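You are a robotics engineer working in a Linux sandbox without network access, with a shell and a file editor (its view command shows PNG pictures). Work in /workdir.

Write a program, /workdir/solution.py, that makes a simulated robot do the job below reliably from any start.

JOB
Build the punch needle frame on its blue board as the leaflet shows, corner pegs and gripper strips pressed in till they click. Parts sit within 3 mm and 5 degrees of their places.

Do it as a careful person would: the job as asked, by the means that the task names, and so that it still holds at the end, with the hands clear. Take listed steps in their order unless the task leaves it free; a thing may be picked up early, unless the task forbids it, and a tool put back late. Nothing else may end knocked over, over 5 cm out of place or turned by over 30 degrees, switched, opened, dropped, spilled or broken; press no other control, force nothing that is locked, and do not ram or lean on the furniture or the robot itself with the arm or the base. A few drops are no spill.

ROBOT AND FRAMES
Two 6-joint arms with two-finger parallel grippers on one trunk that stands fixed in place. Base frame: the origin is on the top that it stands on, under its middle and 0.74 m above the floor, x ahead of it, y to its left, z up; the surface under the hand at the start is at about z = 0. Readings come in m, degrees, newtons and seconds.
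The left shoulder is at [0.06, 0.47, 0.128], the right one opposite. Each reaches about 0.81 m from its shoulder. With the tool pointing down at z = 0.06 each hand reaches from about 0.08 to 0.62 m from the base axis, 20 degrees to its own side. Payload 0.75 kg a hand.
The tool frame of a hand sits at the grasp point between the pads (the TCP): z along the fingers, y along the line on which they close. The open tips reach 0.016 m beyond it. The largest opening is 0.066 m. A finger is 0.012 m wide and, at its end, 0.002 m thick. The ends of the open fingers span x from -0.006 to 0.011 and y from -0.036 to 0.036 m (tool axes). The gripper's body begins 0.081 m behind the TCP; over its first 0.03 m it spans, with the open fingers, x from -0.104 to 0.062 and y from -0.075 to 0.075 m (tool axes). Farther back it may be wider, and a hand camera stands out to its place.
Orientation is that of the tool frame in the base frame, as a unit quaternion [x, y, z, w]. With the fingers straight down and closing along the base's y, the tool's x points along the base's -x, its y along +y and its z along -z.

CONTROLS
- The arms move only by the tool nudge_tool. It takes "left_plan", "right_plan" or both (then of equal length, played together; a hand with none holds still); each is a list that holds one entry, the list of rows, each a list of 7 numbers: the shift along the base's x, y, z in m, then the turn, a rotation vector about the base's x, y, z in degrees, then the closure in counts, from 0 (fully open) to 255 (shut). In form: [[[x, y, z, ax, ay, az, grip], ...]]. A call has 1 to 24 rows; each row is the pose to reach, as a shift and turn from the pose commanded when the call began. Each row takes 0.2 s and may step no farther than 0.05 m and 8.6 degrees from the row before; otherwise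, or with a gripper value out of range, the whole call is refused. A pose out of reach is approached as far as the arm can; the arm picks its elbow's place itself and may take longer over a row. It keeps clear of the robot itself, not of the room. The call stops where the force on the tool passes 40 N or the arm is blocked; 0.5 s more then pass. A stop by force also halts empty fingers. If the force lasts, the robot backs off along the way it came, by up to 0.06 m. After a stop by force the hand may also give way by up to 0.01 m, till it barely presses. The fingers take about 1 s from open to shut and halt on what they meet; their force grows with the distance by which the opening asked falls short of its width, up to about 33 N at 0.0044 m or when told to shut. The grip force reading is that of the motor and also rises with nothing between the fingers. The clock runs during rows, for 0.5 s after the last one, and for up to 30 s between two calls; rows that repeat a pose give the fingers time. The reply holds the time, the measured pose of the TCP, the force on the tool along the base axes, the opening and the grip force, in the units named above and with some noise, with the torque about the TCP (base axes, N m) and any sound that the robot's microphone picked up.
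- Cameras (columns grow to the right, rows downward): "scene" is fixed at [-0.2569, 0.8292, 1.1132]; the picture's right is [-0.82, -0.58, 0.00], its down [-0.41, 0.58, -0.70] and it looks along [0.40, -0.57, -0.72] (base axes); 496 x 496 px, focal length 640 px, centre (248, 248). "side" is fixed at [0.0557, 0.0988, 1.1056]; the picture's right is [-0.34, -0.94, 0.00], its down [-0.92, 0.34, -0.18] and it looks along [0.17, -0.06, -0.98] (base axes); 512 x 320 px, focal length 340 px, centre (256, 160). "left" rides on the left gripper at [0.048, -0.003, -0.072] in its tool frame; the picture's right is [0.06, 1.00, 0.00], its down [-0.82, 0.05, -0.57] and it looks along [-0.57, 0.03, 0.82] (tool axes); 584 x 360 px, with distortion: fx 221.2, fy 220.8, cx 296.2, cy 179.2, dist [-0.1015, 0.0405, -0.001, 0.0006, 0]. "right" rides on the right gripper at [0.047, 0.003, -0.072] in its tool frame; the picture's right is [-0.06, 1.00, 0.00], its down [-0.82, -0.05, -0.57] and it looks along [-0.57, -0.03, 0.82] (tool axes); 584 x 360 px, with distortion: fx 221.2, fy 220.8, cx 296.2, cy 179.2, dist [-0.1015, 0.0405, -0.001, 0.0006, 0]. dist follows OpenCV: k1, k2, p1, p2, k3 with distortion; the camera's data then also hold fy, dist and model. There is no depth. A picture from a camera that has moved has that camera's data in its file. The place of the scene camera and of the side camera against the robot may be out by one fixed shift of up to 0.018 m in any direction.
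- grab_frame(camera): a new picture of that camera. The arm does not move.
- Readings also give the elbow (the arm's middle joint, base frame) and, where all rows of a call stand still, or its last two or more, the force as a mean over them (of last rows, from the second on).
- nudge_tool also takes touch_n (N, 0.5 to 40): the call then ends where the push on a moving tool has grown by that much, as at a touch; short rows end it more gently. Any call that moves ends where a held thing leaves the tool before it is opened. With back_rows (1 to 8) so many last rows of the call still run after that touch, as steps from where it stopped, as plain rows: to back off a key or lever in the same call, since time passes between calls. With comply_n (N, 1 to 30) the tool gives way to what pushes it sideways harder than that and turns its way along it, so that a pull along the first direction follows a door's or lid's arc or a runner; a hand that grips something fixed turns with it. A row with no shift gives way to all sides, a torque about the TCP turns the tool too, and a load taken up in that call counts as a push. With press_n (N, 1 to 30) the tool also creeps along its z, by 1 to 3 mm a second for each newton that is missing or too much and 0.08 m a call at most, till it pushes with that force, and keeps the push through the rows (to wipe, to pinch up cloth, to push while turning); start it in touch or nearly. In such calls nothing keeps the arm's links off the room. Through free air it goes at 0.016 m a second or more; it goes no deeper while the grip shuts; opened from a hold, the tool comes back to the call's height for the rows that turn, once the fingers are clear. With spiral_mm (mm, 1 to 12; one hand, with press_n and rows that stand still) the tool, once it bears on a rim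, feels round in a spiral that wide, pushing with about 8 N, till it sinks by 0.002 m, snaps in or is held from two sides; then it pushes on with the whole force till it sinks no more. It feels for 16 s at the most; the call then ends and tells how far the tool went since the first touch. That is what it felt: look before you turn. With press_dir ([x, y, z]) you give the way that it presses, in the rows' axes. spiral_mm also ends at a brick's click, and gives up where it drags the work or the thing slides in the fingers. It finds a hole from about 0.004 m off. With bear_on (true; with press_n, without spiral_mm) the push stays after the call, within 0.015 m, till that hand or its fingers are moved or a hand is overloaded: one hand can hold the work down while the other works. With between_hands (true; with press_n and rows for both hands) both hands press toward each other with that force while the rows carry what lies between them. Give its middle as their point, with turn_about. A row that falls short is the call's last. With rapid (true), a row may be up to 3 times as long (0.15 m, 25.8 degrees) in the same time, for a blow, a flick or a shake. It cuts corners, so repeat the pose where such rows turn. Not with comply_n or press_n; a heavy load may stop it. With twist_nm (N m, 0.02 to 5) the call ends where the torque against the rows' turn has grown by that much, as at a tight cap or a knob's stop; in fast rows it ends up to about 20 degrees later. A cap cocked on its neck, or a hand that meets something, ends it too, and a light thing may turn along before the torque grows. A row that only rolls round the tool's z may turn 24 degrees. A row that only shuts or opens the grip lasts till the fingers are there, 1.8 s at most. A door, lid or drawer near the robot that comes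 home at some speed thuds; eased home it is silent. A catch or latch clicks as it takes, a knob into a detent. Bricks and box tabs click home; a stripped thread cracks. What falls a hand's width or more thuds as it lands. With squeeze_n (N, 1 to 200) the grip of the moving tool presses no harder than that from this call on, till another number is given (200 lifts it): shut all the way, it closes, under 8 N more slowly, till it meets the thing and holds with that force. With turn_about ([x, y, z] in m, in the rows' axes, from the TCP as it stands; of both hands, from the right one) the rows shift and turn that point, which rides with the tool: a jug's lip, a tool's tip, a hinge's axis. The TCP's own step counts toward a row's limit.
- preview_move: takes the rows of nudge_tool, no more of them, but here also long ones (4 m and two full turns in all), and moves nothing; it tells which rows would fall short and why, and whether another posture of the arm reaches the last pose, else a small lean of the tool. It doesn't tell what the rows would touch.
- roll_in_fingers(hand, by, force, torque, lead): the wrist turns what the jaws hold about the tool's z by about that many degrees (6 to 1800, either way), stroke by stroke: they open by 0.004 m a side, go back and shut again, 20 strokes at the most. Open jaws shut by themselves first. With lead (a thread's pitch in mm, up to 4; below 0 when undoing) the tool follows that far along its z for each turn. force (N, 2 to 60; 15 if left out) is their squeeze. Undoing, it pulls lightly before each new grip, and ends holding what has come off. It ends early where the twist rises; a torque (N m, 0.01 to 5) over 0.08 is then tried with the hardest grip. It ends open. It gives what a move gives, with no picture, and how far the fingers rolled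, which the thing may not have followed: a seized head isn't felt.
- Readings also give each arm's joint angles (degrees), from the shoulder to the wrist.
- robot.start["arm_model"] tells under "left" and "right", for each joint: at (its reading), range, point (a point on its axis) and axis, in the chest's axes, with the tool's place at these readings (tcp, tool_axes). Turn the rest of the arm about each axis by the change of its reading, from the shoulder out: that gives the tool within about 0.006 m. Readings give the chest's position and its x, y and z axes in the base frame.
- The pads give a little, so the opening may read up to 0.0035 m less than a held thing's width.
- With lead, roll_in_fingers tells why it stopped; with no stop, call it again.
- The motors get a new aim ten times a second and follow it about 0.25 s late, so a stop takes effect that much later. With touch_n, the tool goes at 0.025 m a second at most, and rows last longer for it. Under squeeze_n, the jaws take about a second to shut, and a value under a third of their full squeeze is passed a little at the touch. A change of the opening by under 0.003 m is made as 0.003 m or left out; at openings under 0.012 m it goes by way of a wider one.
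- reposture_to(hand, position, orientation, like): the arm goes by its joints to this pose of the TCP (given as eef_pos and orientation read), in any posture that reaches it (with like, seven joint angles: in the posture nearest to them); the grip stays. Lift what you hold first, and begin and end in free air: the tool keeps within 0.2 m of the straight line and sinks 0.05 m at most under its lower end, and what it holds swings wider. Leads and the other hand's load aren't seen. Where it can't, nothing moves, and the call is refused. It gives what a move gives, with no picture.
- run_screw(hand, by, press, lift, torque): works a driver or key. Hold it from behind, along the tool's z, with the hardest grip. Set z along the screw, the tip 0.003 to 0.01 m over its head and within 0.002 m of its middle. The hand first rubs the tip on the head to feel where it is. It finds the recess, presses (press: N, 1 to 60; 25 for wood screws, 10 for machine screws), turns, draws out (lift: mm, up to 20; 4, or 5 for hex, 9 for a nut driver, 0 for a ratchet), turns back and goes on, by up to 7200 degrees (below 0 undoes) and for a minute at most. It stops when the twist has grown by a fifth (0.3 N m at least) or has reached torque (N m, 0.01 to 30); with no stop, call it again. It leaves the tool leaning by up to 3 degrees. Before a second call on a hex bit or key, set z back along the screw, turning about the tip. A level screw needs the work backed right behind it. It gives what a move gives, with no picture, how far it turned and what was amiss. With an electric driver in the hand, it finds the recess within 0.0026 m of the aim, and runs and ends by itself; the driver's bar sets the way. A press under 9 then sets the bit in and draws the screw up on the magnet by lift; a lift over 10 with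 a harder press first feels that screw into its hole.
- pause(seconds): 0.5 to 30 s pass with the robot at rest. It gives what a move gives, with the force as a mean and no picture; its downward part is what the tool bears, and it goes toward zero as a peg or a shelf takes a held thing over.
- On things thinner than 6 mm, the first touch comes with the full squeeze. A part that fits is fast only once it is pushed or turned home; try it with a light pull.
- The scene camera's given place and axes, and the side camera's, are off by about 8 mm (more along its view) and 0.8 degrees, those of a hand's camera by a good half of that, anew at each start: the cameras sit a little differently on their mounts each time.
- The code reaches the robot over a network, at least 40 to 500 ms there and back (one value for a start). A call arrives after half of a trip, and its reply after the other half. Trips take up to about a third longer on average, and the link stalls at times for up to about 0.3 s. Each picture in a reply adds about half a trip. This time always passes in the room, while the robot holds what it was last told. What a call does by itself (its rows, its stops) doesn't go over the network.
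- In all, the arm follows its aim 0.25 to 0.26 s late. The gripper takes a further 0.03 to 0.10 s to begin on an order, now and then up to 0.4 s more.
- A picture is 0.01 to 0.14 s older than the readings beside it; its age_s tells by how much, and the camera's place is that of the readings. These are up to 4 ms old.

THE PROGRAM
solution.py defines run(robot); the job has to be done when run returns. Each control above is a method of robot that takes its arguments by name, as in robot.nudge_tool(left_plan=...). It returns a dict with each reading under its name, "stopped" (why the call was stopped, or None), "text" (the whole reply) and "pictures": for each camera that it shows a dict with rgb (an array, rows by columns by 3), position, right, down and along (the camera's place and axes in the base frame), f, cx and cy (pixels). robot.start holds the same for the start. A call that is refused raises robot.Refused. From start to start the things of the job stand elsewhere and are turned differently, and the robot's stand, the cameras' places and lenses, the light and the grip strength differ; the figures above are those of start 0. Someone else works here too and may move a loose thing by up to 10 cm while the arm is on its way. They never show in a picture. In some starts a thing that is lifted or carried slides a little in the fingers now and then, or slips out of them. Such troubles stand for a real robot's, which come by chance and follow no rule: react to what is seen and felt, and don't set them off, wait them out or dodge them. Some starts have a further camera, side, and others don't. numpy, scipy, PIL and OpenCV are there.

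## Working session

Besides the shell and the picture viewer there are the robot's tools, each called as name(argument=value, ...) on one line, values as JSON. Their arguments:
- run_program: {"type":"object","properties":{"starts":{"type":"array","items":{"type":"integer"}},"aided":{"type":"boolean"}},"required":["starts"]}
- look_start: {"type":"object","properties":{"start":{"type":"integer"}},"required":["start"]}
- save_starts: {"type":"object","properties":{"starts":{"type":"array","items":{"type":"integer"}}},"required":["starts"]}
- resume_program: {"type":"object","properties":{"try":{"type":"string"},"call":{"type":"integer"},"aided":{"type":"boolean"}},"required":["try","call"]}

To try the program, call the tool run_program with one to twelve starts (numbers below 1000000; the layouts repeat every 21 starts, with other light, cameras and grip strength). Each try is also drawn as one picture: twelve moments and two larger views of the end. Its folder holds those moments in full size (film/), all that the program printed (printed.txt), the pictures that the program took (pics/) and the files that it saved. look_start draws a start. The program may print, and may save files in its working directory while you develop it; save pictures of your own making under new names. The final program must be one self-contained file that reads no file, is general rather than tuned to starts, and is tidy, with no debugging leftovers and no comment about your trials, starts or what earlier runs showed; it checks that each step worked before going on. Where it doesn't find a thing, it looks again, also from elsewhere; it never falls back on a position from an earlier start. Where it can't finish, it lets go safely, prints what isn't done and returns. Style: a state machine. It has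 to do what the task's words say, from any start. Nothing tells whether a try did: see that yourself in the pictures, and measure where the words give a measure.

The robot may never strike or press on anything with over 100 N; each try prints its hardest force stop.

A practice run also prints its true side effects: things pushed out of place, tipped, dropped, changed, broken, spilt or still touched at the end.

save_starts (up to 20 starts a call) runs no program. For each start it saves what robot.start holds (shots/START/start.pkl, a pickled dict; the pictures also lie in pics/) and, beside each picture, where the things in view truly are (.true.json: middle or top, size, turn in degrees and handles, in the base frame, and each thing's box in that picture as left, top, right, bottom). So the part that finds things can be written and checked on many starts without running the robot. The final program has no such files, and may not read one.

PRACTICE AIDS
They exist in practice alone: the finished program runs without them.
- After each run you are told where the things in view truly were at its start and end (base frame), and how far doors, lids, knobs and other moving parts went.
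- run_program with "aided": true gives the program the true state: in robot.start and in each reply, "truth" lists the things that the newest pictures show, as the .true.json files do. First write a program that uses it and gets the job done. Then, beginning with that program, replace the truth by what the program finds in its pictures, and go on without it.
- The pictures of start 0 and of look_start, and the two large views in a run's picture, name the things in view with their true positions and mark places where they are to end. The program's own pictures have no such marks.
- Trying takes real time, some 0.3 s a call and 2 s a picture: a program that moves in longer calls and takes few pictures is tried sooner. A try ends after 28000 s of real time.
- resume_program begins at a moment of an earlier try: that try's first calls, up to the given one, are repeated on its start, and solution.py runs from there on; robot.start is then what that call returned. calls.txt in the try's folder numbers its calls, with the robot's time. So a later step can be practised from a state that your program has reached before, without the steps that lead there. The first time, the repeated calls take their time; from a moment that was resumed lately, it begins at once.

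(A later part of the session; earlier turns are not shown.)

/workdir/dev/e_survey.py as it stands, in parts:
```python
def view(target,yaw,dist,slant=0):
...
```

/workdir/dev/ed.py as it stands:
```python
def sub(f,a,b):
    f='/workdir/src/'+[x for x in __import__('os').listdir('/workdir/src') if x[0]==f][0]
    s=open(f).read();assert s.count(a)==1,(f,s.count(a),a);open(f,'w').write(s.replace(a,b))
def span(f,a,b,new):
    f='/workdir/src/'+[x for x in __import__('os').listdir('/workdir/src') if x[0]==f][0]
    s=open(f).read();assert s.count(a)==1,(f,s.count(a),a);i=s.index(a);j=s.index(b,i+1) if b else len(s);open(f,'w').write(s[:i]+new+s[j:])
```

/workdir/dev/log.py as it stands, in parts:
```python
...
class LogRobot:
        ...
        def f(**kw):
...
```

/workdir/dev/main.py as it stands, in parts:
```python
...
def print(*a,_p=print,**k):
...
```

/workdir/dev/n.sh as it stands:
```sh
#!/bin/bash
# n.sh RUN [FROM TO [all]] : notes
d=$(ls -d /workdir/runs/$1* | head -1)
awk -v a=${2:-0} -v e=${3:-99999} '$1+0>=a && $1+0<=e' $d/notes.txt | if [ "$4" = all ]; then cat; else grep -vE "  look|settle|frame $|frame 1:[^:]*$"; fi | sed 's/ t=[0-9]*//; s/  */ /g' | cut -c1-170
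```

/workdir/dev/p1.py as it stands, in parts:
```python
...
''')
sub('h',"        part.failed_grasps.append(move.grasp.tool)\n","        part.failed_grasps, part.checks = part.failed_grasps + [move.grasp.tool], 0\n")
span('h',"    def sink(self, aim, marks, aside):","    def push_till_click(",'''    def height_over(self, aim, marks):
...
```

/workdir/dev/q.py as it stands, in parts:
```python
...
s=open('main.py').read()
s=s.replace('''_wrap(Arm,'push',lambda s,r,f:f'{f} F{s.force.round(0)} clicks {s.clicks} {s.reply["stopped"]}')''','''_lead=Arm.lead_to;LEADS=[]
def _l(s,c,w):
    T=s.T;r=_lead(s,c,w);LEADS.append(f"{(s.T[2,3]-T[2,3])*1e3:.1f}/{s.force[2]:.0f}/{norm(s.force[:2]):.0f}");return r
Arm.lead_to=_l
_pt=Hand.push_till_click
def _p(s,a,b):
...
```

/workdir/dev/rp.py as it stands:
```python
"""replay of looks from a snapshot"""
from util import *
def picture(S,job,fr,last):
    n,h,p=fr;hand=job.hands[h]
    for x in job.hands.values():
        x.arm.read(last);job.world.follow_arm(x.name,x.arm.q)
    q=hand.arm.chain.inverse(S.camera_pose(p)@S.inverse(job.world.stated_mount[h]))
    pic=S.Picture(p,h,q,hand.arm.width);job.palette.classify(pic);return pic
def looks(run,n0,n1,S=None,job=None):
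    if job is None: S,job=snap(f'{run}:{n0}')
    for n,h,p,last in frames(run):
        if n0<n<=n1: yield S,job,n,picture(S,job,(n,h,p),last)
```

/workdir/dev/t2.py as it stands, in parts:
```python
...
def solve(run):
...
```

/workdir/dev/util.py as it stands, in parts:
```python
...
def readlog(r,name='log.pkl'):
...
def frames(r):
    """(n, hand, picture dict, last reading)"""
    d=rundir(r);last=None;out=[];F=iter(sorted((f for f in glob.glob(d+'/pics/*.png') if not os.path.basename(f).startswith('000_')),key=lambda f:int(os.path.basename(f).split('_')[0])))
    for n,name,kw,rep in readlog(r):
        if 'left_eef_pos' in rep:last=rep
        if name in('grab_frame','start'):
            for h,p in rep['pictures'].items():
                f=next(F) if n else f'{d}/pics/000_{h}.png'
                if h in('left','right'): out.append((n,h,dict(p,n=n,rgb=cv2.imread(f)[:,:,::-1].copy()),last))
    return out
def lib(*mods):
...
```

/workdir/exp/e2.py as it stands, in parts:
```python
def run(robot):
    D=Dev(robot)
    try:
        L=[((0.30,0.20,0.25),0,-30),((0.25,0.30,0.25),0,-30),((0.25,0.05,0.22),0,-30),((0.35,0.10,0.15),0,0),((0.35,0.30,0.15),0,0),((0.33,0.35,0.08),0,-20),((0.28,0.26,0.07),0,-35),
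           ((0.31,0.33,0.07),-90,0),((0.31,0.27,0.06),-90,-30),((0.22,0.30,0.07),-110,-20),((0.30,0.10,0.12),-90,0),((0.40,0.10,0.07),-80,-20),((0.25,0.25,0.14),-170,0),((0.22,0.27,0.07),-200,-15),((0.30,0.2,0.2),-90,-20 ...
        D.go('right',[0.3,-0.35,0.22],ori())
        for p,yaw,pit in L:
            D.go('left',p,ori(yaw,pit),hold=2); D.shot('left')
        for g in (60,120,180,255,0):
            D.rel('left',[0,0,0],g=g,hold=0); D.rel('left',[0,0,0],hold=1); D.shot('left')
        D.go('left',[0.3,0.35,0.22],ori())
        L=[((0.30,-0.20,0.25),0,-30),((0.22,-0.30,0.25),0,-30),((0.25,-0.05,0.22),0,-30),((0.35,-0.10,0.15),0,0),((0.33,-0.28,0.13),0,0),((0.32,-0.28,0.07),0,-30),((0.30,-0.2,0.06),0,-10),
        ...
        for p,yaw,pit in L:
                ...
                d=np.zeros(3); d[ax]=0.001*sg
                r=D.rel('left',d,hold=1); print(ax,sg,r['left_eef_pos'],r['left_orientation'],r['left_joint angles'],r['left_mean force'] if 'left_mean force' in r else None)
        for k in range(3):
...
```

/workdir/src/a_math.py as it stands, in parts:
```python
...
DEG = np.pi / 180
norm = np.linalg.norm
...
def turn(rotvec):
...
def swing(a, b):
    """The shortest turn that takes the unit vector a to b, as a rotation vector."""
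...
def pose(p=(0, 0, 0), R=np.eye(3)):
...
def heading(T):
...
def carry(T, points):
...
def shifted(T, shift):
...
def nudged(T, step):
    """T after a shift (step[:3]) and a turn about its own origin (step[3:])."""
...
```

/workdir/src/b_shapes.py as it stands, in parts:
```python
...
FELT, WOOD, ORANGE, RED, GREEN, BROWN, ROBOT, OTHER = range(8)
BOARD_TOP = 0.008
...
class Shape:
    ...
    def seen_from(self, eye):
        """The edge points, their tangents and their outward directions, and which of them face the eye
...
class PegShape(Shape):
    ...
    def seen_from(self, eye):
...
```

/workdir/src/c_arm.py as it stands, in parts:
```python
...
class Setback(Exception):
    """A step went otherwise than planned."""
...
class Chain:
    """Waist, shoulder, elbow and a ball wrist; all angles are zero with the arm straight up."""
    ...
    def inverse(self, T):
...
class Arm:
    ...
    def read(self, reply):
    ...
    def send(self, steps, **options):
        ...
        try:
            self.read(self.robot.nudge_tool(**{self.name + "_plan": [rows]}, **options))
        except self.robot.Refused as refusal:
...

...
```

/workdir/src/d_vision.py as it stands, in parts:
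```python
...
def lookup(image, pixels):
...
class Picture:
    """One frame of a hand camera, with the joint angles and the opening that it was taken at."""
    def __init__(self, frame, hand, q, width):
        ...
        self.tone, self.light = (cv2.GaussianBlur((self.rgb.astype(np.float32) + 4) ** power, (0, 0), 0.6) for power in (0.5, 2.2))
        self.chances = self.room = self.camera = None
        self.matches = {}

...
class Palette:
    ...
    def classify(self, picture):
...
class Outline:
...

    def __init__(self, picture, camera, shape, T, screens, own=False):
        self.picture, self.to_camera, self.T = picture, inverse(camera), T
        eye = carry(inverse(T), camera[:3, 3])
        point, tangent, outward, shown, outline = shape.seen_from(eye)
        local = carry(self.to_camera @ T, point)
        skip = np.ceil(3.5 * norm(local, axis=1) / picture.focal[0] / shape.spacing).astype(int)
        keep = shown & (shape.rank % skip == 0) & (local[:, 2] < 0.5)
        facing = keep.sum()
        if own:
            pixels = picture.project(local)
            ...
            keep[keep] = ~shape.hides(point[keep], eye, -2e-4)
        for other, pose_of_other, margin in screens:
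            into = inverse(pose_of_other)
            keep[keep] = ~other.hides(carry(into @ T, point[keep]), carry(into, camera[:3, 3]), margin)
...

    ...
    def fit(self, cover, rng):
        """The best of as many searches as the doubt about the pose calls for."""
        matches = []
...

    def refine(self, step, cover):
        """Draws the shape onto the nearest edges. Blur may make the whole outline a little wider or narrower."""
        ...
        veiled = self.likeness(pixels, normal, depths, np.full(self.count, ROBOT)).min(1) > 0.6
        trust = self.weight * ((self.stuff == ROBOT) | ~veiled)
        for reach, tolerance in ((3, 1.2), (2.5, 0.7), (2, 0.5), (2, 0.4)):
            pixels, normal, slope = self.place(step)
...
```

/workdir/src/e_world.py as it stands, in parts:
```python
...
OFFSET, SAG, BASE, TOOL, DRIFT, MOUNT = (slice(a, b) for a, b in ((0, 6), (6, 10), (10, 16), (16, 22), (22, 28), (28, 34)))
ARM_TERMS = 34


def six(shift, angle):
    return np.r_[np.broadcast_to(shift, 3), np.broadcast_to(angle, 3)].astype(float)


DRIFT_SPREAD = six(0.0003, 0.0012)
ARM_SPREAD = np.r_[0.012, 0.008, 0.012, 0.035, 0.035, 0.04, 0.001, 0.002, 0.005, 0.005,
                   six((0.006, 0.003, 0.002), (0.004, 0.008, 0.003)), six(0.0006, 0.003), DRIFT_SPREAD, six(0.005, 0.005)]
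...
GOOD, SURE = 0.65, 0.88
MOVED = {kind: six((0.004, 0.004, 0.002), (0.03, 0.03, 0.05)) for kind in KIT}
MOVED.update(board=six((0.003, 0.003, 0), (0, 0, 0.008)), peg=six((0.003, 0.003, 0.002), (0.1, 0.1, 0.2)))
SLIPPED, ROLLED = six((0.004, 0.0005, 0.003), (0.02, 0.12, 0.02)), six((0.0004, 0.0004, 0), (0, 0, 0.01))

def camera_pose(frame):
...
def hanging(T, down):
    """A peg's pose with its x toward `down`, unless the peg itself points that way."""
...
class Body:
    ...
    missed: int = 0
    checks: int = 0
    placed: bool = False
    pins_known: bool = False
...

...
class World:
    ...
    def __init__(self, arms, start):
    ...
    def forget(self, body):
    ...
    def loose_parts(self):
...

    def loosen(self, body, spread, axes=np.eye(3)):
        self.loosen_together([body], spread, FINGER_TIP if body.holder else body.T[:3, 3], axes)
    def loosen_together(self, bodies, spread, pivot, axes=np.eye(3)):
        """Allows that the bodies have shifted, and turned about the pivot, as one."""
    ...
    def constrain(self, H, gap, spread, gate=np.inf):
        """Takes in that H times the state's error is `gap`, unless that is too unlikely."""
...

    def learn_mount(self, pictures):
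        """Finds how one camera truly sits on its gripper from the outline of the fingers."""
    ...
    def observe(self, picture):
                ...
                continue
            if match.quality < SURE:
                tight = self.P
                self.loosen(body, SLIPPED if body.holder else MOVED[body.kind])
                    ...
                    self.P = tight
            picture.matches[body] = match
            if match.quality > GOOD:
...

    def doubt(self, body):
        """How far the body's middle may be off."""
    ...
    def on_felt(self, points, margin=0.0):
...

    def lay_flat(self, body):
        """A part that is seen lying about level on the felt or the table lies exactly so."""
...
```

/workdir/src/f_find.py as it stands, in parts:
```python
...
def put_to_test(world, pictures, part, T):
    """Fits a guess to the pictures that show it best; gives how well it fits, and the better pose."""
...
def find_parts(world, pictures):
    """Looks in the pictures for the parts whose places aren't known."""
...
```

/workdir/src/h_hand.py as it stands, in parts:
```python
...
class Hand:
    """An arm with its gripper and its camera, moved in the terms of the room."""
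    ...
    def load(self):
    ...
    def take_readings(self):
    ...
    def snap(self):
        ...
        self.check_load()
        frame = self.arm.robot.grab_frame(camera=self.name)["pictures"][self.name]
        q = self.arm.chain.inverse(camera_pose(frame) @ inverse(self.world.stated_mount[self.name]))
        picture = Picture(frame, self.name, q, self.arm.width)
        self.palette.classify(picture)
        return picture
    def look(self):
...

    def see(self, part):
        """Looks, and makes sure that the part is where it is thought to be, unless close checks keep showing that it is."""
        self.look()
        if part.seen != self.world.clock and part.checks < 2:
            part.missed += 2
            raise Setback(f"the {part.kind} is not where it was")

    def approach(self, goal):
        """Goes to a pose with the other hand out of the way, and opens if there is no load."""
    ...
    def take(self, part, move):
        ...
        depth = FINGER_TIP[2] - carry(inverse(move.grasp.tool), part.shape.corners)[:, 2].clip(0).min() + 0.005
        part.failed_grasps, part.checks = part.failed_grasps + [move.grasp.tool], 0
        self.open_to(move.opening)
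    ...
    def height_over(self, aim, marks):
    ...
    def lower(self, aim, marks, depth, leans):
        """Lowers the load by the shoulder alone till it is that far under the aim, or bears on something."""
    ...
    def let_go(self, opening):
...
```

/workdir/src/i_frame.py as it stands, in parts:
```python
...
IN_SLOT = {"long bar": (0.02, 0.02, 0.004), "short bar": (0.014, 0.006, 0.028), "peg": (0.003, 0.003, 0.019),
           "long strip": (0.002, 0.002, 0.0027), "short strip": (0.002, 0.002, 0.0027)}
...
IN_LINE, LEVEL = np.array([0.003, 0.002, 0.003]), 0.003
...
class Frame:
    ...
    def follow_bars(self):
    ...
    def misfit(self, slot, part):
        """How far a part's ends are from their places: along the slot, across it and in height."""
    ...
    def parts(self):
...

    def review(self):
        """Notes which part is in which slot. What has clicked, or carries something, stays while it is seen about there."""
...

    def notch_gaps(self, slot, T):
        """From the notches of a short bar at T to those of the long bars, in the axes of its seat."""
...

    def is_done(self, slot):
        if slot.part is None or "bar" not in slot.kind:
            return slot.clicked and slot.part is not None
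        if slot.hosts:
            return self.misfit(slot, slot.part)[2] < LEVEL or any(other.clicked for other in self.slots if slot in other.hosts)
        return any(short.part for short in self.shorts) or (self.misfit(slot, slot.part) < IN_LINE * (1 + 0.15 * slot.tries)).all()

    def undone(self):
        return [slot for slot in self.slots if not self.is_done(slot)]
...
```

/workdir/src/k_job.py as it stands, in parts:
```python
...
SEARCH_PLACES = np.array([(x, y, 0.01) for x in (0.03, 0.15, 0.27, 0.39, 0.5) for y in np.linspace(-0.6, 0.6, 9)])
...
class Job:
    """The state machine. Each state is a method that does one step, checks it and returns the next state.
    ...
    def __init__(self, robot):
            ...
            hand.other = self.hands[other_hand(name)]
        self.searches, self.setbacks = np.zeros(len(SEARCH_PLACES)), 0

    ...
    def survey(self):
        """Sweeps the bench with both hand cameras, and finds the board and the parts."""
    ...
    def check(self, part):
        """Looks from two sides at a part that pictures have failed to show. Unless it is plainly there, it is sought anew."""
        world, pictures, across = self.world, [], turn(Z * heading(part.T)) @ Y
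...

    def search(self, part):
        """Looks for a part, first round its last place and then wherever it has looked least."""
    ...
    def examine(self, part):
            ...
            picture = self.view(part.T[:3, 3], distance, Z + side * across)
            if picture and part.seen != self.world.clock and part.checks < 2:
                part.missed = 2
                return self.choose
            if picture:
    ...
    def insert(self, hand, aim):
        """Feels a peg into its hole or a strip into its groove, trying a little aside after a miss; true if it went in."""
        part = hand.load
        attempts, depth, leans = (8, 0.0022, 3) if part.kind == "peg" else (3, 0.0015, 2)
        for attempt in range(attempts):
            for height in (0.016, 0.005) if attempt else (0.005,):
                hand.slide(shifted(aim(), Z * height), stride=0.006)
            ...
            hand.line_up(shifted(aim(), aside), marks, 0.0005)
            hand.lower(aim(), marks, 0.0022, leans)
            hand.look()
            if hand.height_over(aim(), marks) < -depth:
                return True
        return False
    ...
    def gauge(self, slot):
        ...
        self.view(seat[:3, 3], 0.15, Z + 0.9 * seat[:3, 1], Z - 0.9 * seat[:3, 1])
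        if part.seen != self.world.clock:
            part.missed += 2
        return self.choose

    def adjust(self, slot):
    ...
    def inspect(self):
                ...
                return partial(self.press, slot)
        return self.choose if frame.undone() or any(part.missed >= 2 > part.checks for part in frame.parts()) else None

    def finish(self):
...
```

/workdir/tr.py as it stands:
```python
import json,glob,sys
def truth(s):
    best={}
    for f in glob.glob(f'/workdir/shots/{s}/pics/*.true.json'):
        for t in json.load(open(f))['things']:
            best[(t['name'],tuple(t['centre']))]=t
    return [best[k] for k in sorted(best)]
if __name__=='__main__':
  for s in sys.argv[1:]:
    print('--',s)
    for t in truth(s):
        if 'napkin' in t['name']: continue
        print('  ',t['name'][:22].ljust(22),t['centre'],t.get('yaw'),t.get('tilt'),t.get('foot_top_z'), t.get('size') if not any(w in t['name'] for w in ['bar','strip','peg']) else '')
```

```bash
cd /workdir/dev; export OMP_NUM_THREADS=1; cat > t24.py <<'E'
from util import *
S=lib('a','b','c')
from scipy.spatial.transform import Rotation as R
L=readlog('035_start134');ch={h:S.Chain(L[0][3]['arm_model'][h],np.array(L[0][3]['chest position'])) for h in('left','right')}
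def Q(x,h): return ch[h].inverse(S.pose(x[h+'_eef_pos'],R.from_quat(x[h+'_orientation']).as_matrix()))
for n,name,kw,x in L[int(sys.argv[1]):int(sys.argv[2])]:
    h='left'
    if 'left_eef_pos' in x:
        mv=kw.get('left_plan');print(n,name[:5],x['t'],np.array(x['left_eef_pos'])*1e3,(Q(x,h)/S.DEG).round(2),'R',np.array(x['right_eef_pos'])*1e3,(np.array(mv[0][-1][:3])*1e3).round(1) if mv else '')
    else: print(n,name,x.get('taken'))
E
python3 t24.py 1296 1336
```

```text
1296 nudge 2385.1 [228.8 228.9  90.3] [-54.89   4.34 114.14  -0.15  59.43 120.59] R [ 272.4 -422.8  159.1] [-28.1 154.5 -31.2]
1297 pause 2386.5 [228.7 229.2  90.2] [-54.88   4.29 114.21  -0.15  59.4  120.61] R [ 272.4 -422.8  159.1] 
1298 grab_frame 
1299 nudge 2389.8 [349.3 228.7  90.1] [-39.36  18.84  96.35  -0.94  62.99 136.46] R [ 272.4 -422.8  159.2] [123.5  -1.3  -2.2]
1300 pause 2391.3 [349.7 228.5  90.4] [-39.35  18.89  96.22  -0.94  63.07 136.36] R [ 272.4 -422.8  159.2] 
1301 grab_frame 
1302 nudge 2394.1 [300.9 229.1  85.3] [-45.3   12.24 106.04   0.65  58.42 129.91] R [ 272.4 -422.8  159.3] [-53.7   1.8  -7. ]
1303 pause 2395.6 [300.6 229.3  84.9] [-45.36  12.27 106.09   0.74  58.43 129.8 ] R [ 272.4 -422.8  159.3] 
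1304 grab_frame 
1305 nudge 2398.3 [298.6 230.3  65.8] [-44.81  13.5  108.79  -0.63  53.97 130.96] R [ 272.3 -422.9  159.3] [ -0.8   1.1 -23. ]
1306 pause 2399.7 [298.4 230.5  65.3] [-44.81  13.5  108.89  -0.63  53.85 130.96] R [ 272.3 -422.9  159.3] 
1307 grab_frame 
1308 nudge 2402.0 [300.5 228.4  63.9] [-44.81  14.15 108.38  -0.63  53.72 130.96] R [ 272.3 -422.9  159.2] [ 5.8 -5.7  4. ]
1309 nudge 2403.3 [299.8 229.   65.1] [-44.77  13.82 108.54  -0.73  53.81 131.05] R [ 272.3 -422.9  159.2] [-3.3  3.3  6.2]
1310 nudge 2404.7 [300.2 228.6  65.6] [-44.82  13.73 108.55  -0.63  53.65 131.18] R [ 272.3 -423.   159.2] [ 4.6 -4.5  5.2]
1311 nudge 2406.5 [301.  227.6  60. ] [-44.88  15.03 108.08  -0.57  53.7  131.21] R [ 272.3 -423.   159.2] [ -2.1   2.1 -17.2]
1312 nudge 2408.2 [301.2 227.4  58.8] [-44.87  15.3  108.    -0.57  53.68 131.21] R [ 272.3 -423.   159.2] [-0.3  0.3 -2.4]
1313 pause 2409.8 [301.4 227.2  58.6] [-44.87  15.37 107.96  -0.57  53.66 131.21] R [ 272.3 -423.   159.2] 
1314 grab_frame 
1315 nudge 2412.5 [302.2 226.5  58.2] [-44.86  15.5  107.88  -0.57  53.44 131.22] R [ 272.3 -423.   159.2] [-2.3  1.2 -5.2]
1316 nudge 2414.3 [302.5 226.2  58.2] [-44.77  15.47 107.92  -0.77  53.26 131.43] R [ 272.3 -423.   159.2] [-0.6  0.6 -3.2]
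1317 nudge 2416.2 [302.8 226.5  58.8] [-44.65  15.45 107.81  -0.88  53.47 131.62] R [ 272.3 -423.1  159.2] [ 4.1 -4.1 13.2]
1318 nudge 2417.8 [303.  226.2  59.1] [-44.66  15.39 107.83  -0.88  53.35 131.6 ] R [ 272.3 -423.1  159.2] [0. 0. 0.]
1319 nudge 2419.8 [302.4 225.4 104.7] [-44.93  11.05 103.39  -0.59  61.98 131.2 ] R [ 272.3 -423.1  159.2] [ 0.2 -0.5 53.6]
1320 nudge 2421.7 [302.7 225.2 106.6] [-44.88  10.81 103.29  -0.68  62.07 131.29] R [ 272.3 -423.1  159.3] [0. 0. 0.]
1321 pause 2423.3 [302.9 225.  107. ] [-44.83  10.78 103.24  -0.77  62.06 131.38] R [ 272.3 -423.1  159.3] 
1322 grab_frame 
1323 nudge 2429.1 [298.1 219.3 102.8] [-48.96  16.86  96.62   4.57  71.93  36.9 ] R [ 272.3 -423.1  159.3] [ -5.8  -6.6 -12.1]
1324 nudge 2433.8 [293.6 212.2 102.3] [-53.47  23.51  89.33   9.99  82.72 -64.11] R [ 272.4 -423.1  159.3] [-4.5 -6.7 -0.3]
1325 nudge 2438.3 [289.9 204.6 104.9] [ -57.61   29.4    82.99   15.13   92.19 -153.19] R [ 272.4 -423.1  159.4] [-3.2 -6.9  3.1]
1326 pause 2439.8 [290.  204.2 105.1] [ -57.63   29.45   82.87   15.12   92.26 -153.18] R [ 272.4 -423.1  159.4] 
1327 grab_frame 
1328 nudge 2445.8 [286.7 226.2 100.3] [-46.48  10.68 104.7   -1.08  63.19 -50.25] R [ 272.4 -423.1  159.4] [-4.5 23.5 -0.6]
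1329 pause 2447.3 [286.5 226.5 100.2] [-46.47  10.62 104.78  -1.08  63.16 -50.23] R [ 272.4 -423.1  159.4] 
1330 grab_frame 
1331 nudge 2449.8 [286.4 226.7 100.3] [-46.46  10.58 104.82  -1.08  63.17 -50.22] R [ 272.4 -423.1  159.4] [0. 0. 0.]
1332 nudge 2451.5 [286.  226.   63.7] [-46.59  14.08 108.43  -1.16  56.05 -50.2 ] R [ 272.4 -423.1  159.4] [  0.1   0.4 -45.6]
1333 pause 2453.0 [285.6 226.2  62.9] [-46.66  14.15 108.53  -1.07  55.97 -50.32] R [ 272.4 -423.1  159.4] 
1334 grab_frame 
1335 nudge 2455.2 [286.8 224.4  64.6] [-46.54  14.13 108.18  -1.44  56.   -49.88] R [ 272.4 -423.1  159.4] [ 5.7 -6.3 15.3]
```

```bash
cd /workdir/dev; export OMP_NUM_THREADS=1; cat > t24.py <<'E'
from util import *
S=lib('a')
from scipy.spatial.transform import Rotation as R
for d in sorted(glob.glob('/workdir/runs/035*')):
    L=readlog(d);A=[];b=[];rt=[]
    for i in range(2,len(L)-2):
        if L[i][1]=='pause' and L[i-1][1]=='nudge_tool' and L[i+1][1]=='grab_frame' and L[i+1][2]['camera']=='left':
            x,y=L[i][3],L[i-1][3];Rm=R.from_quat(x['left_orientation']).as_matrix();R0=R.from_quat(y['left_orientation']).as_matrix();m=np.array([.047,-.003,-.071])
            dp=np.subtract(x['left_eef_pos'],y['left_eef_pos'])+(Rm-R0)@m
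            if np.linalg.norm(dp)<.002:
                A.append(np.c_[Rm,np.eye(3),dp]);b.append(L[i+1][3]['pictures']['left']['position']-x['left_eef_pos']);rt.append(x['t']-y['t']-.5)
    A=np.vstack(A);b=np.concatenate(b);s=np.linalg.lstsq(A,b,rcond=None)[0];print(d[-3:],'RT %.2f'%np.median(rt),(s[:6]*1e3).round(2),'k %.2f'%s[6],'sd',((A@s-b).reshape(-1,3).std(0)*1e3).round(2))
E
python3 t24.py
```

```text
127 RT 0.60 [ 47.48  -2.86 -71.54  -0.09  -0.75  -0.47] k -0.05 sd [0.15 0.17 0.17]
128 RT 0.90 [ 47.49  -2.83 -71.45   0.59  -0.43  -0.35] k 0.10 sd [0.18 0.16 0.2 ]
130 RT 0.60 [ 47.51  -2.85 -71.52  -0.65   0.04  -0.38] k -0.05 sd [0.18 0.17 0.17]
131 RT 0.70 [ 47.53  -2.85 -71.6   -0.39  -0.68  -0.56] k 0.17 sd [0.17 0.16 0.21]
132 RT 0.60 [ 48.06  -2.89 -71.21   0.79  -0.21  -0.53] k -0.02 sd [0.17 0.16 0.14]
134 RT 1.00 [ 47.49  -2.85 -71.55  -0.37  -0.7   -0.46] k 0.17 sd [0.17 0.17 0.19]
139 RT 0.60 [ 47.48  -2.86 -71.61  -0.58  -0.2   -0.41] k -0.00 sd [0.15 0.18 0.15]
142 RT 0.60 [ 47.78  -2.88 -71.33   0.25  -0.57  -0.35] k 0.06 sd [0.15 0.17 0.17]
```

```bash
cd /workdir/dev; export OMP_NUM_THREADS=1; cat > p2.py <<'E'
from ed import *
sub('h','''        frame = self.arm.robot.grab_frame(camera=self.name)["pictures"][self.name]
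        q = self.arm.chain.inverse(camera_pose(frame) @ inverse(self.world.stated_mount[self.name]))
        picture = Picture(frame, self.name, q, self.arm.width)
''','''        picture = Picture(self.arm.robot.grab_frame(camera=self.name)["pictures"][self.name], self.name, self.arm.q, self.arm.width)
''')
span('h','    def see(self, part):','    def approach','''    def see(self, part):
        self.look()
        if not self.world.is_there(part):
            raise Setback(f"the {part.kind} is not where it was")

''')
sub('h','part.failed_grasps, part.checks = part.failed_grasps + [move.grasp.tool], 0','part.failed_grasps.append(move.grasp.tool)')
# vision
sub('d','''        self.chances = self.room = self.camera = None
''','''        self.glare = (self.rgb.min(2) > 245).astype(np.float32)
        self.chances = self.room = self.camera = None
''')
span('d','''    def __init__(self, picture, camera, shape, T, screens, own=False):''','''        point, tangent, outward, shown, outline = shape.seen_from(eye)''','''    def __init__(self, picture, camera, shape, T, screens, own=False):
        self.picture, self.camera, self.to_camera = picture, camera, inverse(camera)
        self.shape, self.T, self.screens, self.own = shape, T, screens, own
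        self.select(T)

    def select(self, T):
        picture, shape, camera = self.picture, self.shape, self.camera
        eye = carry(inverse(T), camera[:3, 3])
''')
sub('d','        if own:\n','        if self.own:\n')
sub('d','in screens:\n','in self.screens:\n')
span('d','''        """The best of as many searches''','    def refine','''        """The best of as many searches as the doubt about the pose calls for, judged by the edges that show in that pose."""
        matches, enough = [], 1
        while len(matches) < enough:
            step, reach = self.search(np.zeros(6), cover, rng)
            if reach > 10:
                step = self.search(step, cover / 4, rng)[0]
            matches.append(self.refine(step, cover))
            best = max(matches, key=lambda m: m.quality - 0.002 * m.step @ np.linalg.solve(cover, m.step))
            enough = reach // 12 + 1 if best.quality > 0.9 else reach // 3
        if self.own or (abs(best.step) < six(0.002, 3 * DEG)).all():
            return best
        self.select(nudged(self.T, best.step))
        return self.refine(best.step, cover) if self.count >= 10 else replace(best, edges=0.0)

''')
sub('d','''        trust = self.weight * ((self.stuff == ROBOT) | ~veiled)
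''','''        dazzled = lookup(self.picture.glare, pixels[:, None] + normal[:, None] * np.array([[-2], [2]])).min(1) > 0.5
        trust = self.weight * ((self.stuff == ROBOT) | ~veiled) * ~dazzled
''')
sub('e','''def six(shift, angle):
    return np.r_[np.broadcast_to(shift, 3), np.broadcast_to(angle, 3)].astype(float)


''','')
sub('e','ARM_TERMS = 34\n\n\n','ARM_TERMS = 34\n')
open('/workdir/src/a_math.py','a').write('''

def six(shift, angle):
    """A step's six numbers from its shift and its turn, each one number or three."""
    return np.r_[np.broadcast_to(shift, 3), np.broadcast_to(angle, 3)].astype(float)
''')
sub('e','    checks: int = 0\n','    queries: int = 0\n')
span('e','''            if match.quality < SURE:
                tight''','''            picture.matches[body] = match''','''            if match.quality < SURE and not body.placed:
                match = self.match_moved(picture, body, match)
''')
sub('e','''    def learn_mount(''','''    def match_moved(self, picture, body, match):
        """Allows that a body has moved or slipped, if it then fits clearly better than by the given match."""
        tight = self.P
        self.loosen(body, SLIPPED if body.holder else MOVED[body.kind] * (ON_THE_LEVEL if self.unevenness(body) is not None else 1))
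        wide = self.match(picture, body)
        if wide and wide.count >= 20 and wide.quality > max(0.8 if body.holder else 0.75, match.quality + 0.05 + 5 / wide.count):
            return wide
        self.P = tight
        return match

    def learn_mount(''')
sub('e','SLIPPED, ROLLED =','ON_THE_LEVEL = six((1, 1, 0.2), (0.2, 0.2, 1))\nSLIPPED, ROLLED =')
sub('e','''    def doubt(self, body):''','''    def is_there(self, part):
        """Whether the last picture showed the part. Once that was twice in question, it is enough that none spoke against it."""
        there = part.seen == self.clock or (part.queries >= 2 and not part.missed)
        if not there:
            part.queries, part.missed = part.queries + 1, part.missed + 2
        return there

    def doubt(self, body):''')
span('e','    def lay_flat(self, body):',None,'''    def unevenness(self, body):
        """For a part that lies about level on the felt or the table, the rise and the turn that would make it lie exactly so."""
        if body.holder or body is self.board:
            return None
        peg, centre = body.kind == "peg", body.T[:3, 3]
        T = hanging(body.T, -Z) if peg else body.T
        axis = np.argmax(abs(T[2, :3]))
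        tilt = swing(T[:3, axis] * np.sign(T[2, axis]), Z)
        gap = np.r_[BOARD_TOP * self.on_felt(centre) + body.shape.high[axis] - centre[2], tilt[:2]]
        near = abs(gap[0]) < 0.002 and norm(tilt) < (0.12 if peg else 0.03)
        even = self.on_felt(centre, 0.015) or not self.on_felt(carry(T, body.shape.corners), -0.006).any()
        return gap if near and even else None

    def lay_flat(self, body):
        peg, gap = body.kind == "peg", self.unevenness(body)
        if peg and not body.holder:
            body.T = hanging(body.T, -Z)
        if gap is not None and self.P[body.slot, body.slot][2, 2] > 0.0002 ** 2:
            spread = np.array([0.0003, 0.03, 0.03] if peg else [0.00015, 0.002, 0.002])
            self.constrain(np.eye(len(self.P))[body.slot][2:5], gap, spread, gate=4)
''')
# frame
span('i','    def review(self):','    def notch_gaps','''    def is_pinned(self, slot):
        """Whether the slot's part has clicked, or lies under one that has."""
        return slot.clicked or any(self.is_pinned(other) for other in self.slots if slot in other.hosts)

    def review(self):
        """Notes which part is in which slot. What is pinned stays; what carries something, while it is seen about there."""
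        self.follow_bars()
        pinned = [slot for slot in self.slots if self.is_pinned(slot)]
        carriers = [host for slot in self.slots if slot.part for host in slot.hosts]
        for part in self.world.parts:
            part.placed = any(slot.part is part for slot in pinned)
        for slot in (slot for slot in self.slots if slot not in pinned):
            slot.part, reach = None, np.add(IN_SLOT[slot.kind], 0.005 * (slot in carriers))
            for part in self.world.loose_parts() if all(host.part for host in slot.hosts) else ():
                if not slot.part and part.kind == slot.kind and (self.misfit(slot, part) < reach).all():
                    slot.part, part.placed = part, True

''')
span('i','    def is_done(self, slot):','    def undone','''    def is_done(self, slot):
        if slot.part is None or "bar" not in slot.kind or self.is_pinned(slot):
            return self.is_pinned(slot)
        if slot.hosts:
            return self.misfit(slot, slot.part)[2] < LEVEL
        return any(short.part for short in self.shorts) or (self.misfit(slot, slot.part) < IN_LINE * (1 + 0.15 * slot.tries)).all()

''')
span('i','    def loosen(self',None,'''    def loosen(self, shift=0 * Z, scale=1.0):
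        """Work on the frame may have shifted it a little, and its bars against each other, above all till the pegs are in."""
        for part in self.parts():
            part.T = shifted(part.T, shift)
        self.world.loosen_together(self.parts(), scale * six((0.002, 0.002, 0), (0, 0, 0.012)), self.site[:3, 3])
        play = 0.3 if any(slot.clicked for slot in self.slots) else scale
        for bar in self.longs + self.shorts:
            riders = [slot.part for slot in self.slots if slot.part and slot.part.placed and (slot is bar or slot.hosts == [bar])]
            if riders:
                self.world.loosen_together(riders, play * six((0.0007, 0.0007, 0), (0, 0, 0.005)), riders[0].T[:3, 3])
''')
# job
span('k','''        """Looks from two sides at a part that pictures''','    def search','''        """Looks from two sides at a part that pictures have failed to show. Unless it is pinned or plainly there, it is sought anew."""
        world, pictures, across = self.world, [], turn(Z * heading(part.T)) @ Y
        pinned = any(slot.part is part and self.frame.is_pinned(slot) for slot in self.frame.slots)
        for side in (1, -1):
            if part.placed:
                self.frame.loosen(scale=2)
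            else:
                world.loosen(part, MOVED[part.kind])
            pictures += filter(None, [self.view(part.T[:3, 3], 0.18, Z + 0.4 * side * across)])
        part.missed = 0
        if not pinned and (not pictures or put_to_test(world, pictures, part, part.T)[0] < (GOOD if part.placed else SURE)):
            world.forget(part)
            find_parts(world, pictures)
        return self.choose

''')
sub('k','''            if picture and part.seen != self.world.clock and part.checks < 2:
                part.missed = 2
''','''            if picture and not self.world.is_there(part):
''')
sub('k','''        if part.seen != self.world.clock:
            part.missed += 2
        return self.choose
''','''        self.world.is_there(part)
        return self.choose
''')
sub('k','''            hand.lower(aim(), marks, 0.0022, leans)
''','''            hand.lower(aim(), marks, 0.0022, leans)
            self.frame.loosen(scale=0.3)
''')
sub('k','''        return self.choose if frame.undone() or any(part.missed >= 2 > part.checks for part in frame.parts()) else None
''','''        self.inspections += 1
        return self.choose if frame.undone() or (self.inspections < 3 and any(part.missed >= 2 for part in frame.parts())) else None
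''')
sub('k','self.searches, self.setbacks = np.zeros(len(SEARCH_PLACES)), 0','self.searches, self.setbacks, self.inspections = np.zeros(len(SEARCH_PLACES)), 0, 0')
E
python3 p2.py; sed -i 's/q=hand.arm.chain.inverse(S.camera_pose(p)@S.inverse(job.world.stated_mount\[h\]))/q=hand.arm.q/' rp.py; grep -n "checks\|failed_grasps" ../src/*.py; cat ../src/a_math.py | head -30; cat e_survey.py | head -30; head -30 t9.py t10.py t11.py | cut -c1-200
```

```text
../src/e_world.py:49:    failed_grasps: list = field(default_factory=list)
../src/e_world.py:129:        body.T, body.holder, body.missed, body.placed, body.failed_grasps = None, None, 0, False, []
../src/g_plan.py:204:                cost += grasp.cost + 1.5 * sum(np.allclose(grasp.tool, tool) for tool in part.failed_grasps)
../src/h_hand.py:162:        part.failed_grasps.append(move.grasp.tool)
../src/h_hand.py:174:        part.width, part.failed_grasps = move.grasp.width, []
../src/k_job.py:12:    """The state machine. Each state is a method that does one step, checks it and returns the next state.
import itertools
from dataclasses import dataclass, field, replace
from functools import partial

import cv2
import numpy as np
from scipy.spatial.transform import Rotation

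cv2.setNumThreads(1)

# ------------------------------------------------------------------ poses

X, Y, Z = np.eye(3)
DOWN = np.diag([-1.0, 1.0, -1.0])
DEG = np.pi / 180
norm = np.linalg.norm


def unit(v):
    return v / np.maximum(norm(v, axis=-1, keepdims=True), 1e-12)


def skew(v):
    return np.array([[0, -v[2], v[1]], [v[2], 0, -v[0]], [-v[1], v[0], 0]])


def turn(rotvec):
    return cv2.Rodrigues(np.asarray(rotvec, float).reshape(3, 1))[0]


def view(target,yaw,dist,slant=0):
    sight=np.array([-np.sin(16*DEG),0,np.cos(16*DEG)])
    R=turn(Z*yaw)@turn(Y*(16*DEG-slant))@DOWN
    return pose(np.array(target)-R@(sight*dist+[.047,0,-.071]),R)
def run(robot):
    sys.path.insert(0,'/workdir')
    from tr import truth
    st=int(os.getcwd().split('start')[-1]); TR=truth(st%21)
    robot=LogRobot(robot)
    A={h:Arm(robot,h) for h in('left','right')}
    def shot(a,T):
        if a.chain.margin(T)<0: print('unreach',a.name,T[:3,3].round(2),(a.chain.inverse(T)/DEG).round()); return False
        z=max(a.T[2,3],T[2,3]); way=[T] if abs(a.T[2,3]-T[2,3])<.05 else [pose([*a.T[:2,3],z],a.T[:3,:3]),T] if T[2,3]>a.T[2,3] else [pose([*T[:2,3],z],T[:3,:3]),T]
        if not a.travel(way): print('stopped',a.reply['stopped'])
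        a.rest(); robot.grab_frame(camera=a.name); return True
    A['right'].travel([pose([.3,-.36,.22],pointing(0))])
    for h,s in(('left',1),('right',-1)):
        a=A[h]
        for x,y,yaw,sl in((.28,.02,-90,15),(.28,.16,-90,0),(.3,.3,-90,0),(.3,.44,-90,0),(.42,.36,0,0),(.38,.1,0,10),(.2,.14,0,0),(.09,.17,0,-10)):
            shot(a,view((x,y*s,0),yaw*s*DEG,.32,sl*DEG))
        for t in TR:
            c=np.array(t['centre'])
            if not any(k in t['name'] for k in('bar','strip','peg')) or (c[1]>.02)!=(h=='left'): continue
            for yaw in (t.get('yaw',0)+np.array([0,180,90,-90])):
                T=view(c,yaw*DEG,.14 if 'peg' in t['name'] else .17)
                if a.chain.margin(T)>0 and abs(a.chain.inverse(T)[5])<2.2 and norm(T[:2,3])>.16: shot(a,T);break
        T=pose([.3,.3*s,.2],pointing(-s*45*DEG));shot(a,T)
        for w in(.03,.012): a.set_opening(w);a.rest();robot.grab_frame(camera=h)
==> t9.py <==
from util import *
S,job=snap('017:324');globals().update({k:v for k,v in S.__dict__.items() if k[0]!='_'})
W=job.world;L,R=job.hands['left'],job.hands['right'];tgt=np.array([.376,.024,.037])
LT=shifted(L.T,Z*0.)
out=[]
for y in range(-180,180,15):
  for s in (-75,-65,-55,-45,45,55,65):
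    for d in (.12,.15,.18,.22,.26):
        T=viewpoint(tgt,y*DEG,d,s*DEG);P=carry(T,hand_points(.03))
        out.append((job.planner.awkwardness('right',T),y,s,d,P[:,2].min(),norm(P[:,None]-carry(LT,L.points()),axis=2).min(),*T[:3,3]))
out=np.array(out);ok=out[np.isfinite(out[:,0])&(out[:,4]>.035)&(out[:,5]>.02)];print(ok[np.argsort(ok[:,3]+ok[:,0]*.05)][:15])

==> t10.py <==
from util import *
S=lib('a','b','c');M=readlog('009_start0')[0][3];C=S.Chain(M['arm_model']['left'],np.array(M['chest position']))
O=pickle.load(open(rundir(sys.argv[1])+'/id.pkl','rb'));c=np.array([o[1] for o in O]);q=np.array([o[2] for o in O]);tau=[]
for o in O:
    T,p,ax=C.forward(o[3]);tau.append(np.cross(ax,T[:3,3]-p)@o[4]+ax@o[5])
tau=np.array(tau);F=np.array([o[4] for o in O]);M=np.array([o[5] for o in O])
plot([(f'joint {j}: cmd blue, q orange, -tau/2 green',[c[:,j],q[:,j],-tau[:,j]/2]) for j in (0,1,2,4)]+[('F',list(F.T)),('M',list(M.T))])

==> t11.py <==
from util import *
O=pickle.load(open(rundir(sys.argv[1])+'/id.pkl','rb'));k=np.array([o[0] for o in O]);q=np.array([o[2] for o in O])*180/np.pi
p=np.array([(o[3]@[.0035,0,.04,1])[:3] for o in O])*1e3;F=np.array([o[4] for o in O]);c=np.cumsum([o[1] for o in O],0)*1e3
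r=p[0]-[60,470,0];r[2]=0;r/=np.linalg.norm(r);B=np.array([r,np.cross([0,0,1],r),[0,0,1]]);p=(p-p[0])@B.T;c=c@B.T;F=F@B.T
plot([('q1,q2,q4',list((q-q[0])[:,[1,2,4]].T))]+[(n,[c[:,i],p[:,i]]) for i,n in enumerate(('radial','tangential','z'))]+[('F r,t,z',list(F.T))],h=190)
```

```bash
cd /workdir/dev; export OMP_NUM_THREADS=1; cat > p2.py <<'E'
from ed import *
sub('k','''        part = hand.load
        hand.let_go(opening)
        slot.part, part.placed = part, True
''','''        slot.part, hand.load.placed = hand.load, True
        hand.let_go(opening)
''')
sub('k','            if hand.height_over(aim(), marks) < -depth:\n                return True','            if hand.arm.clicked or hand.height_over(aim(), marks) < -depth:\n                return True')
E
python3 p2.py
cat > sv.py <<'E'
"""sv.py RUN..: replays the survey's pictures through the present code and compares with the truth"""
from util import *
import time
KI={'long frame bar':'long bar','short frame bar':'short bar','long gripper strip':'long strip','short gripper strip':'short strip','corner peg':'peg'}
S=lib()
for d in sorted(x for p in sys.argv[1:] for x in glob.glob(f'/workdir/runs/{p}*')):
    L=readlog(d);F=frames(d);start=dict(L[0][3]);start['pictures']={h:p for n,h,p,_ in F if n==0}
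    class R: pass
    R.start=start;job=S.Job(R);it=iter([f for f in F if f[0]]);t0=time.process_time()
    def snap(s):
        n,h,p,last=next(it);assert h==s.name;s.arm.read(last);s.take_readings()
        pic=S.Picture(p,h,s.arm.q,s.arm.width);s.palette.classify(pic);return pic
    S.Hand.snap=snap;S.Hand.approach=lambda s,g:None
    job.survey();o=[]
    tr=[t for t in L[0][3].get('truth',[]) if t['name'] in KI] or [t for t in truth(int(d.split('start')[1])%21) if t['name'] in KI]
    for t in tr:
        c=lambda b:b.T[:3,3]-(.0035*b.T[:3,2] if b.kind=='peg' else 0)
        C=[(np.linalg.norm(c(b)-t['centre']),i) for i,b in enumerate(job.world.bodies) if b.kind==KI[t['name']] and b.T is not None]
        o.append('%d:%.0f'%(min(C)[1],min(C)[0]*1e3) if C else 'none')
    print(d[-12:],' '.join(sorted(o)),'lost',[i for i,b in enumerate(job.world.bodies) if b.T is None],'missed',[i for i,b in enumerate(job.world.bodies) if b.missed],'%.0fs'%(time.process_time()-t0),flush=True)
E
(python3 sv.py 035_start12 035_start130 035_start131 > /tmp/a.txt 2>&1 &  python3 sv.py 035_start132 035_start134 035_start139 035_start14 > /tmp/b.txt 2>&1; wait); cat /tmp/a.txt /tmp/b.txt
```

```text
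035_start127 10:5 11:5 12:5 1:4 2:5 3:5 4:5 5:5 6:4 7:6 8:5 9:6 lost [] missed [] 16s
035_start128 10:3 11:3 12:3 1:4 2:4 3:4 4:4 5:4 6:3 7:4 8:4 9:4 lost [] missed [] 14s
035_start130 10:3 11:3 12:3 1:19 2:3 3:4 4:3 5:4 6:4 7:4 8:4 9:4 lost [] missed [] 15s
035_start131 10:3 11:4 12:1 1:4 2:5 3:5 4:4 5:2 6:4 7:4 8:4 9:2 lost [] missed [] 15s
035_start132 10:4 11:4 12:5 1:1 2:3 3:2 4:2 5:4 6:4 7:4 8:4 9:4 lost [] missed [] 14s
035_start134 10:1 11:1 12:0 1:4 2:5 3:5 4:7 5:2 6:2 7:2 8:4 9:3 lost [] missed [] 15s
035_start139 10:3 11:5 12:3 1:1 2:1 3:2 4:1 5:3 6:3 7:5 8:3 9:4 lost [] missed [] 16s
035_start142 10:1 11:1 12:1 1:2 2:1 3:2 4:2 5:1 6:2 7:1 8:1 9:4 lost [] missed [] 14s
```

```bash
cd /workdir/dev; export OMP_NUM_THREADS=1; ./n.sh 035_start130 0 100 all | head -40; python3 tv.py 035_start130 0 100 1 | tail -8; cat lk.py
```

```text
0 SURVEY
50 look l 
50 look l 
50 look l 
50 look l 
50 look l 
50 look l 
50 look l 
50 look l 
50 look r 
50 look r 
50 look r 
50 look r 
50 look r 
50 look r 
50 look r 
50 look r 
50 find_parts lost [] 10s
50 frame 
50 PICK p2 [left c0.2 o48 g[ 0. 0. -3.] at]
54 look l 0:0.98 2:0.99 8:1.00
58 look l 0:1.00 2:0.99
60 settle 0.40 (2)
63 settle 0.65 (2)
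65 take w29.5 [-0.1 0. 0.4 0. 0.4 0. ] (11)
68 look l 0:1.00 8:0.94 2h:0.96
68 frame 
68 FIT s1 p2 [left c0.1 o48 g[ 0.1 0. -2.5] at[0.38 0.17 0.02]]
71 look l 2h:0.98 0:0.97 8:0.95 7:0.93 9:0.69
74 look l 2h:0.98 0:0.93 8:0.82 5:0.99 7:0.98 9:0.84
77 look l 2h:0.98 0:1.00 5:0.93 7:0.93 9:0.80
80 look l 2h:0.99 0:1.00 7:0.91
88 settle 0.66 (8)
90 look l 2h:0.99 0:1.00 5:0.88 7:0.89
97 settle 0.34 (7)
54 p1 [232 445  20] y-90 t0 est [233.1 397.6  19.7] y90.7 t170.5
58 p1 [232 445  20] y-90 t0 est [233.1 397.6  19.7] y90.7 t170.5
68 p1 [232 445  20] y-90 t0 est [233.1 397.6  19.7] y90.7 t170.5
71 p1 [232 445  20] y-90 t0 est [233.1 397.6  19.7] y90.7 t170.5
74 p1 [232 445  20] y-90 t0 est [233.1 397.6  19.7] y90.7 t170.5
77 p1 [232 445  20] y-90 t0 est [233.1 397.6  19.7] y90.7 t170.5
80 p1 [232 445  20] y-90 t0 est [233.1 397.6  19.7] y90.7 t170.5
90 p1 [232 445  20] y-90 t0 est [233.1 397.6  19.7] y90.7 t170.5
"""lk.py run n n n [-s scale] [-c x0,y0,x1,y1] [-r raw] : overlays"""
from util import *
A=sys.argv[2:];sc=1.5;crop=None;raw='-r' in A;A=[a for a in A if a!='-r']
if '-s' in A: i=A.index('-s');sc=float(A[i+1]);A=A[:i]+A[i+2:]
if '-c' in A: i=A.index('-c');crop=list(map(int,A[i+1].split(',')));A=A[:i]+A[i+2:]
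d=rundir(sys.argv[1]);K={l[0]:l for l in readlog(d,'looks.pkl')}
F=sorted((f for f in glob.glob(d+'/pics/*.png') if not os.path.basename(f).startswith('000_')),key=lambda f:int(os.path.basename(f).split('_')[0]))
G=[n for n,name,kw,r in readlog(d) if name=='grab_frame'];F=dict(zip(G,F[len(F)-len(G):]));ims=[]
for n in map(int,A):
    n=min(F,key=lambda k:abs(k-n));im=cv2.resize(cv2.imread(F[n]),None,fx=sc,fy=sc,interpolation=cv2.INTER_CUBIC)
    for b,px,ag,q in (K[n][2] if n in K and not raw else []):
        for u,a in zip(px,ag): cv2.circle(im,tuple(((u+.5)*sc).astype(int)),1,(0,255,0) if a else (0,0,255),-1)
        cv2.putText(im,f'{b}:{q:.2f}',tuple((px.mean(0)*sc).astype(int)),0,.45,(255,255,0),1)
    if crop: im=im[int(crop[1]*sc):int(crop[3]*sc),int(crop[0]*sc):int(crop[2]*sc)].copy()
    cv2.putText(im,str(n),(5,20),0,.7,(0,255,255),2);ims.append(im)
sheet(ims,'/workdir/v/a.png',max(1,min(len(ims),1800//ims[0].shape[1])))
```

```bash
cd /workdir/dev; export OMP_NUM_THREADS=1; python3 lk.py 035_start130 8 11 14 17 -s 1.5 -r; ./n.sh 035_start130 100 200 all | head -40
```

```text
102 look l 0:0.90 8:0.96 5:0.95 7:0.95 9:0.84 10:0.75 2:0.96
105 look l 0:0.96 8:0.96 5:0.98 7:0.90 2:0.99 9:0.84 10:0.79
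105 frame 1:[0. 0. 0.]
105 PICK p8 [left c5.9 o32 g[-12. 0. 0.8] at]
109 look l 8:1.00 0:0.96 5:0.97 2:0.95
113 look l 8:1.00 0:0.81 5:1.00 2:0.96
117 settle 0.76 (4)
120 settle 1.04 (2)
122 take w12.3 [0.4 0. 1.4 0. 0.1 0. ] (13)
125 look l 0:1.00 5:1.00 2:0.99 8h:0.96
125 frame 1:[0. 0. 0.1]
125 SET_DOWN p8 [left c5.8 o32 g[-11.4 -0. 2.3] at[0.38 0.39 0.01]]
128 look l 8h:0.93 0:1.00 4:0.93 3:0.99
129 settle 0.79 (0)
134 look l 0:1.00 4:0.94 3:0.98 1:0.38 8:0.99
134 frame 1:[0. 0. 0.1]
134 PICK p1 [left c0.1 o48 g[-42. -0. 3.] at]
138 look l 0:0.97 5:1.00 2:0.99 4:0.95 8:0.65 6:0.44 1:0.40 10:0.79 11:0.90
138 SETBACK the long bar is not where it was
138 RECOVER
140 frame 1:[0. 0. 0.1]
140 CHECK p1
143 look l 0:0.99 2:0.98 8:1.00 4:0.99 3:1.00 1:0.70
147 look l 0:1.00 2:0.98 4:1.00 1:0.48
147 find_parts lost [] 6s
147 frame 1:[0. 0. 0.1]
147 PICK p1 [left c1.7 o48 g[-12. 0. -3.] at]
150 look l 0:1.00 2:1.00 8:0.91 4:0.97 1:1.00
154 look l 0:1.00 8:0.94 4:0.93 1:0.99
155 settle 0.43 (1)
158 settle 0.64 (2)
160 take w29.5 [-1. 0. -0. 0. 0.3 0. ] (10)
163 look l 0:1.00 8:0.95 4:0.98 1h:0.98 3:1.00
163 frame 1:[0. 0. 0.1]
163 FIT s0 p1 [left c0.1 o48 g[-12.1 0. -2.7] at[0.22 0.17 0.02]]
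166 look l 1h:0.92 0:1.00 5:1.00 2:0.97
169 look l 1h:0.99 0:1.00 5:1.00 2:0.95 11:0.92
172 look l 1h:0.97 0:1.00 2:1.00
175 look l 1h:0.97 0:1.00
183 settle 0.74 (8)
```

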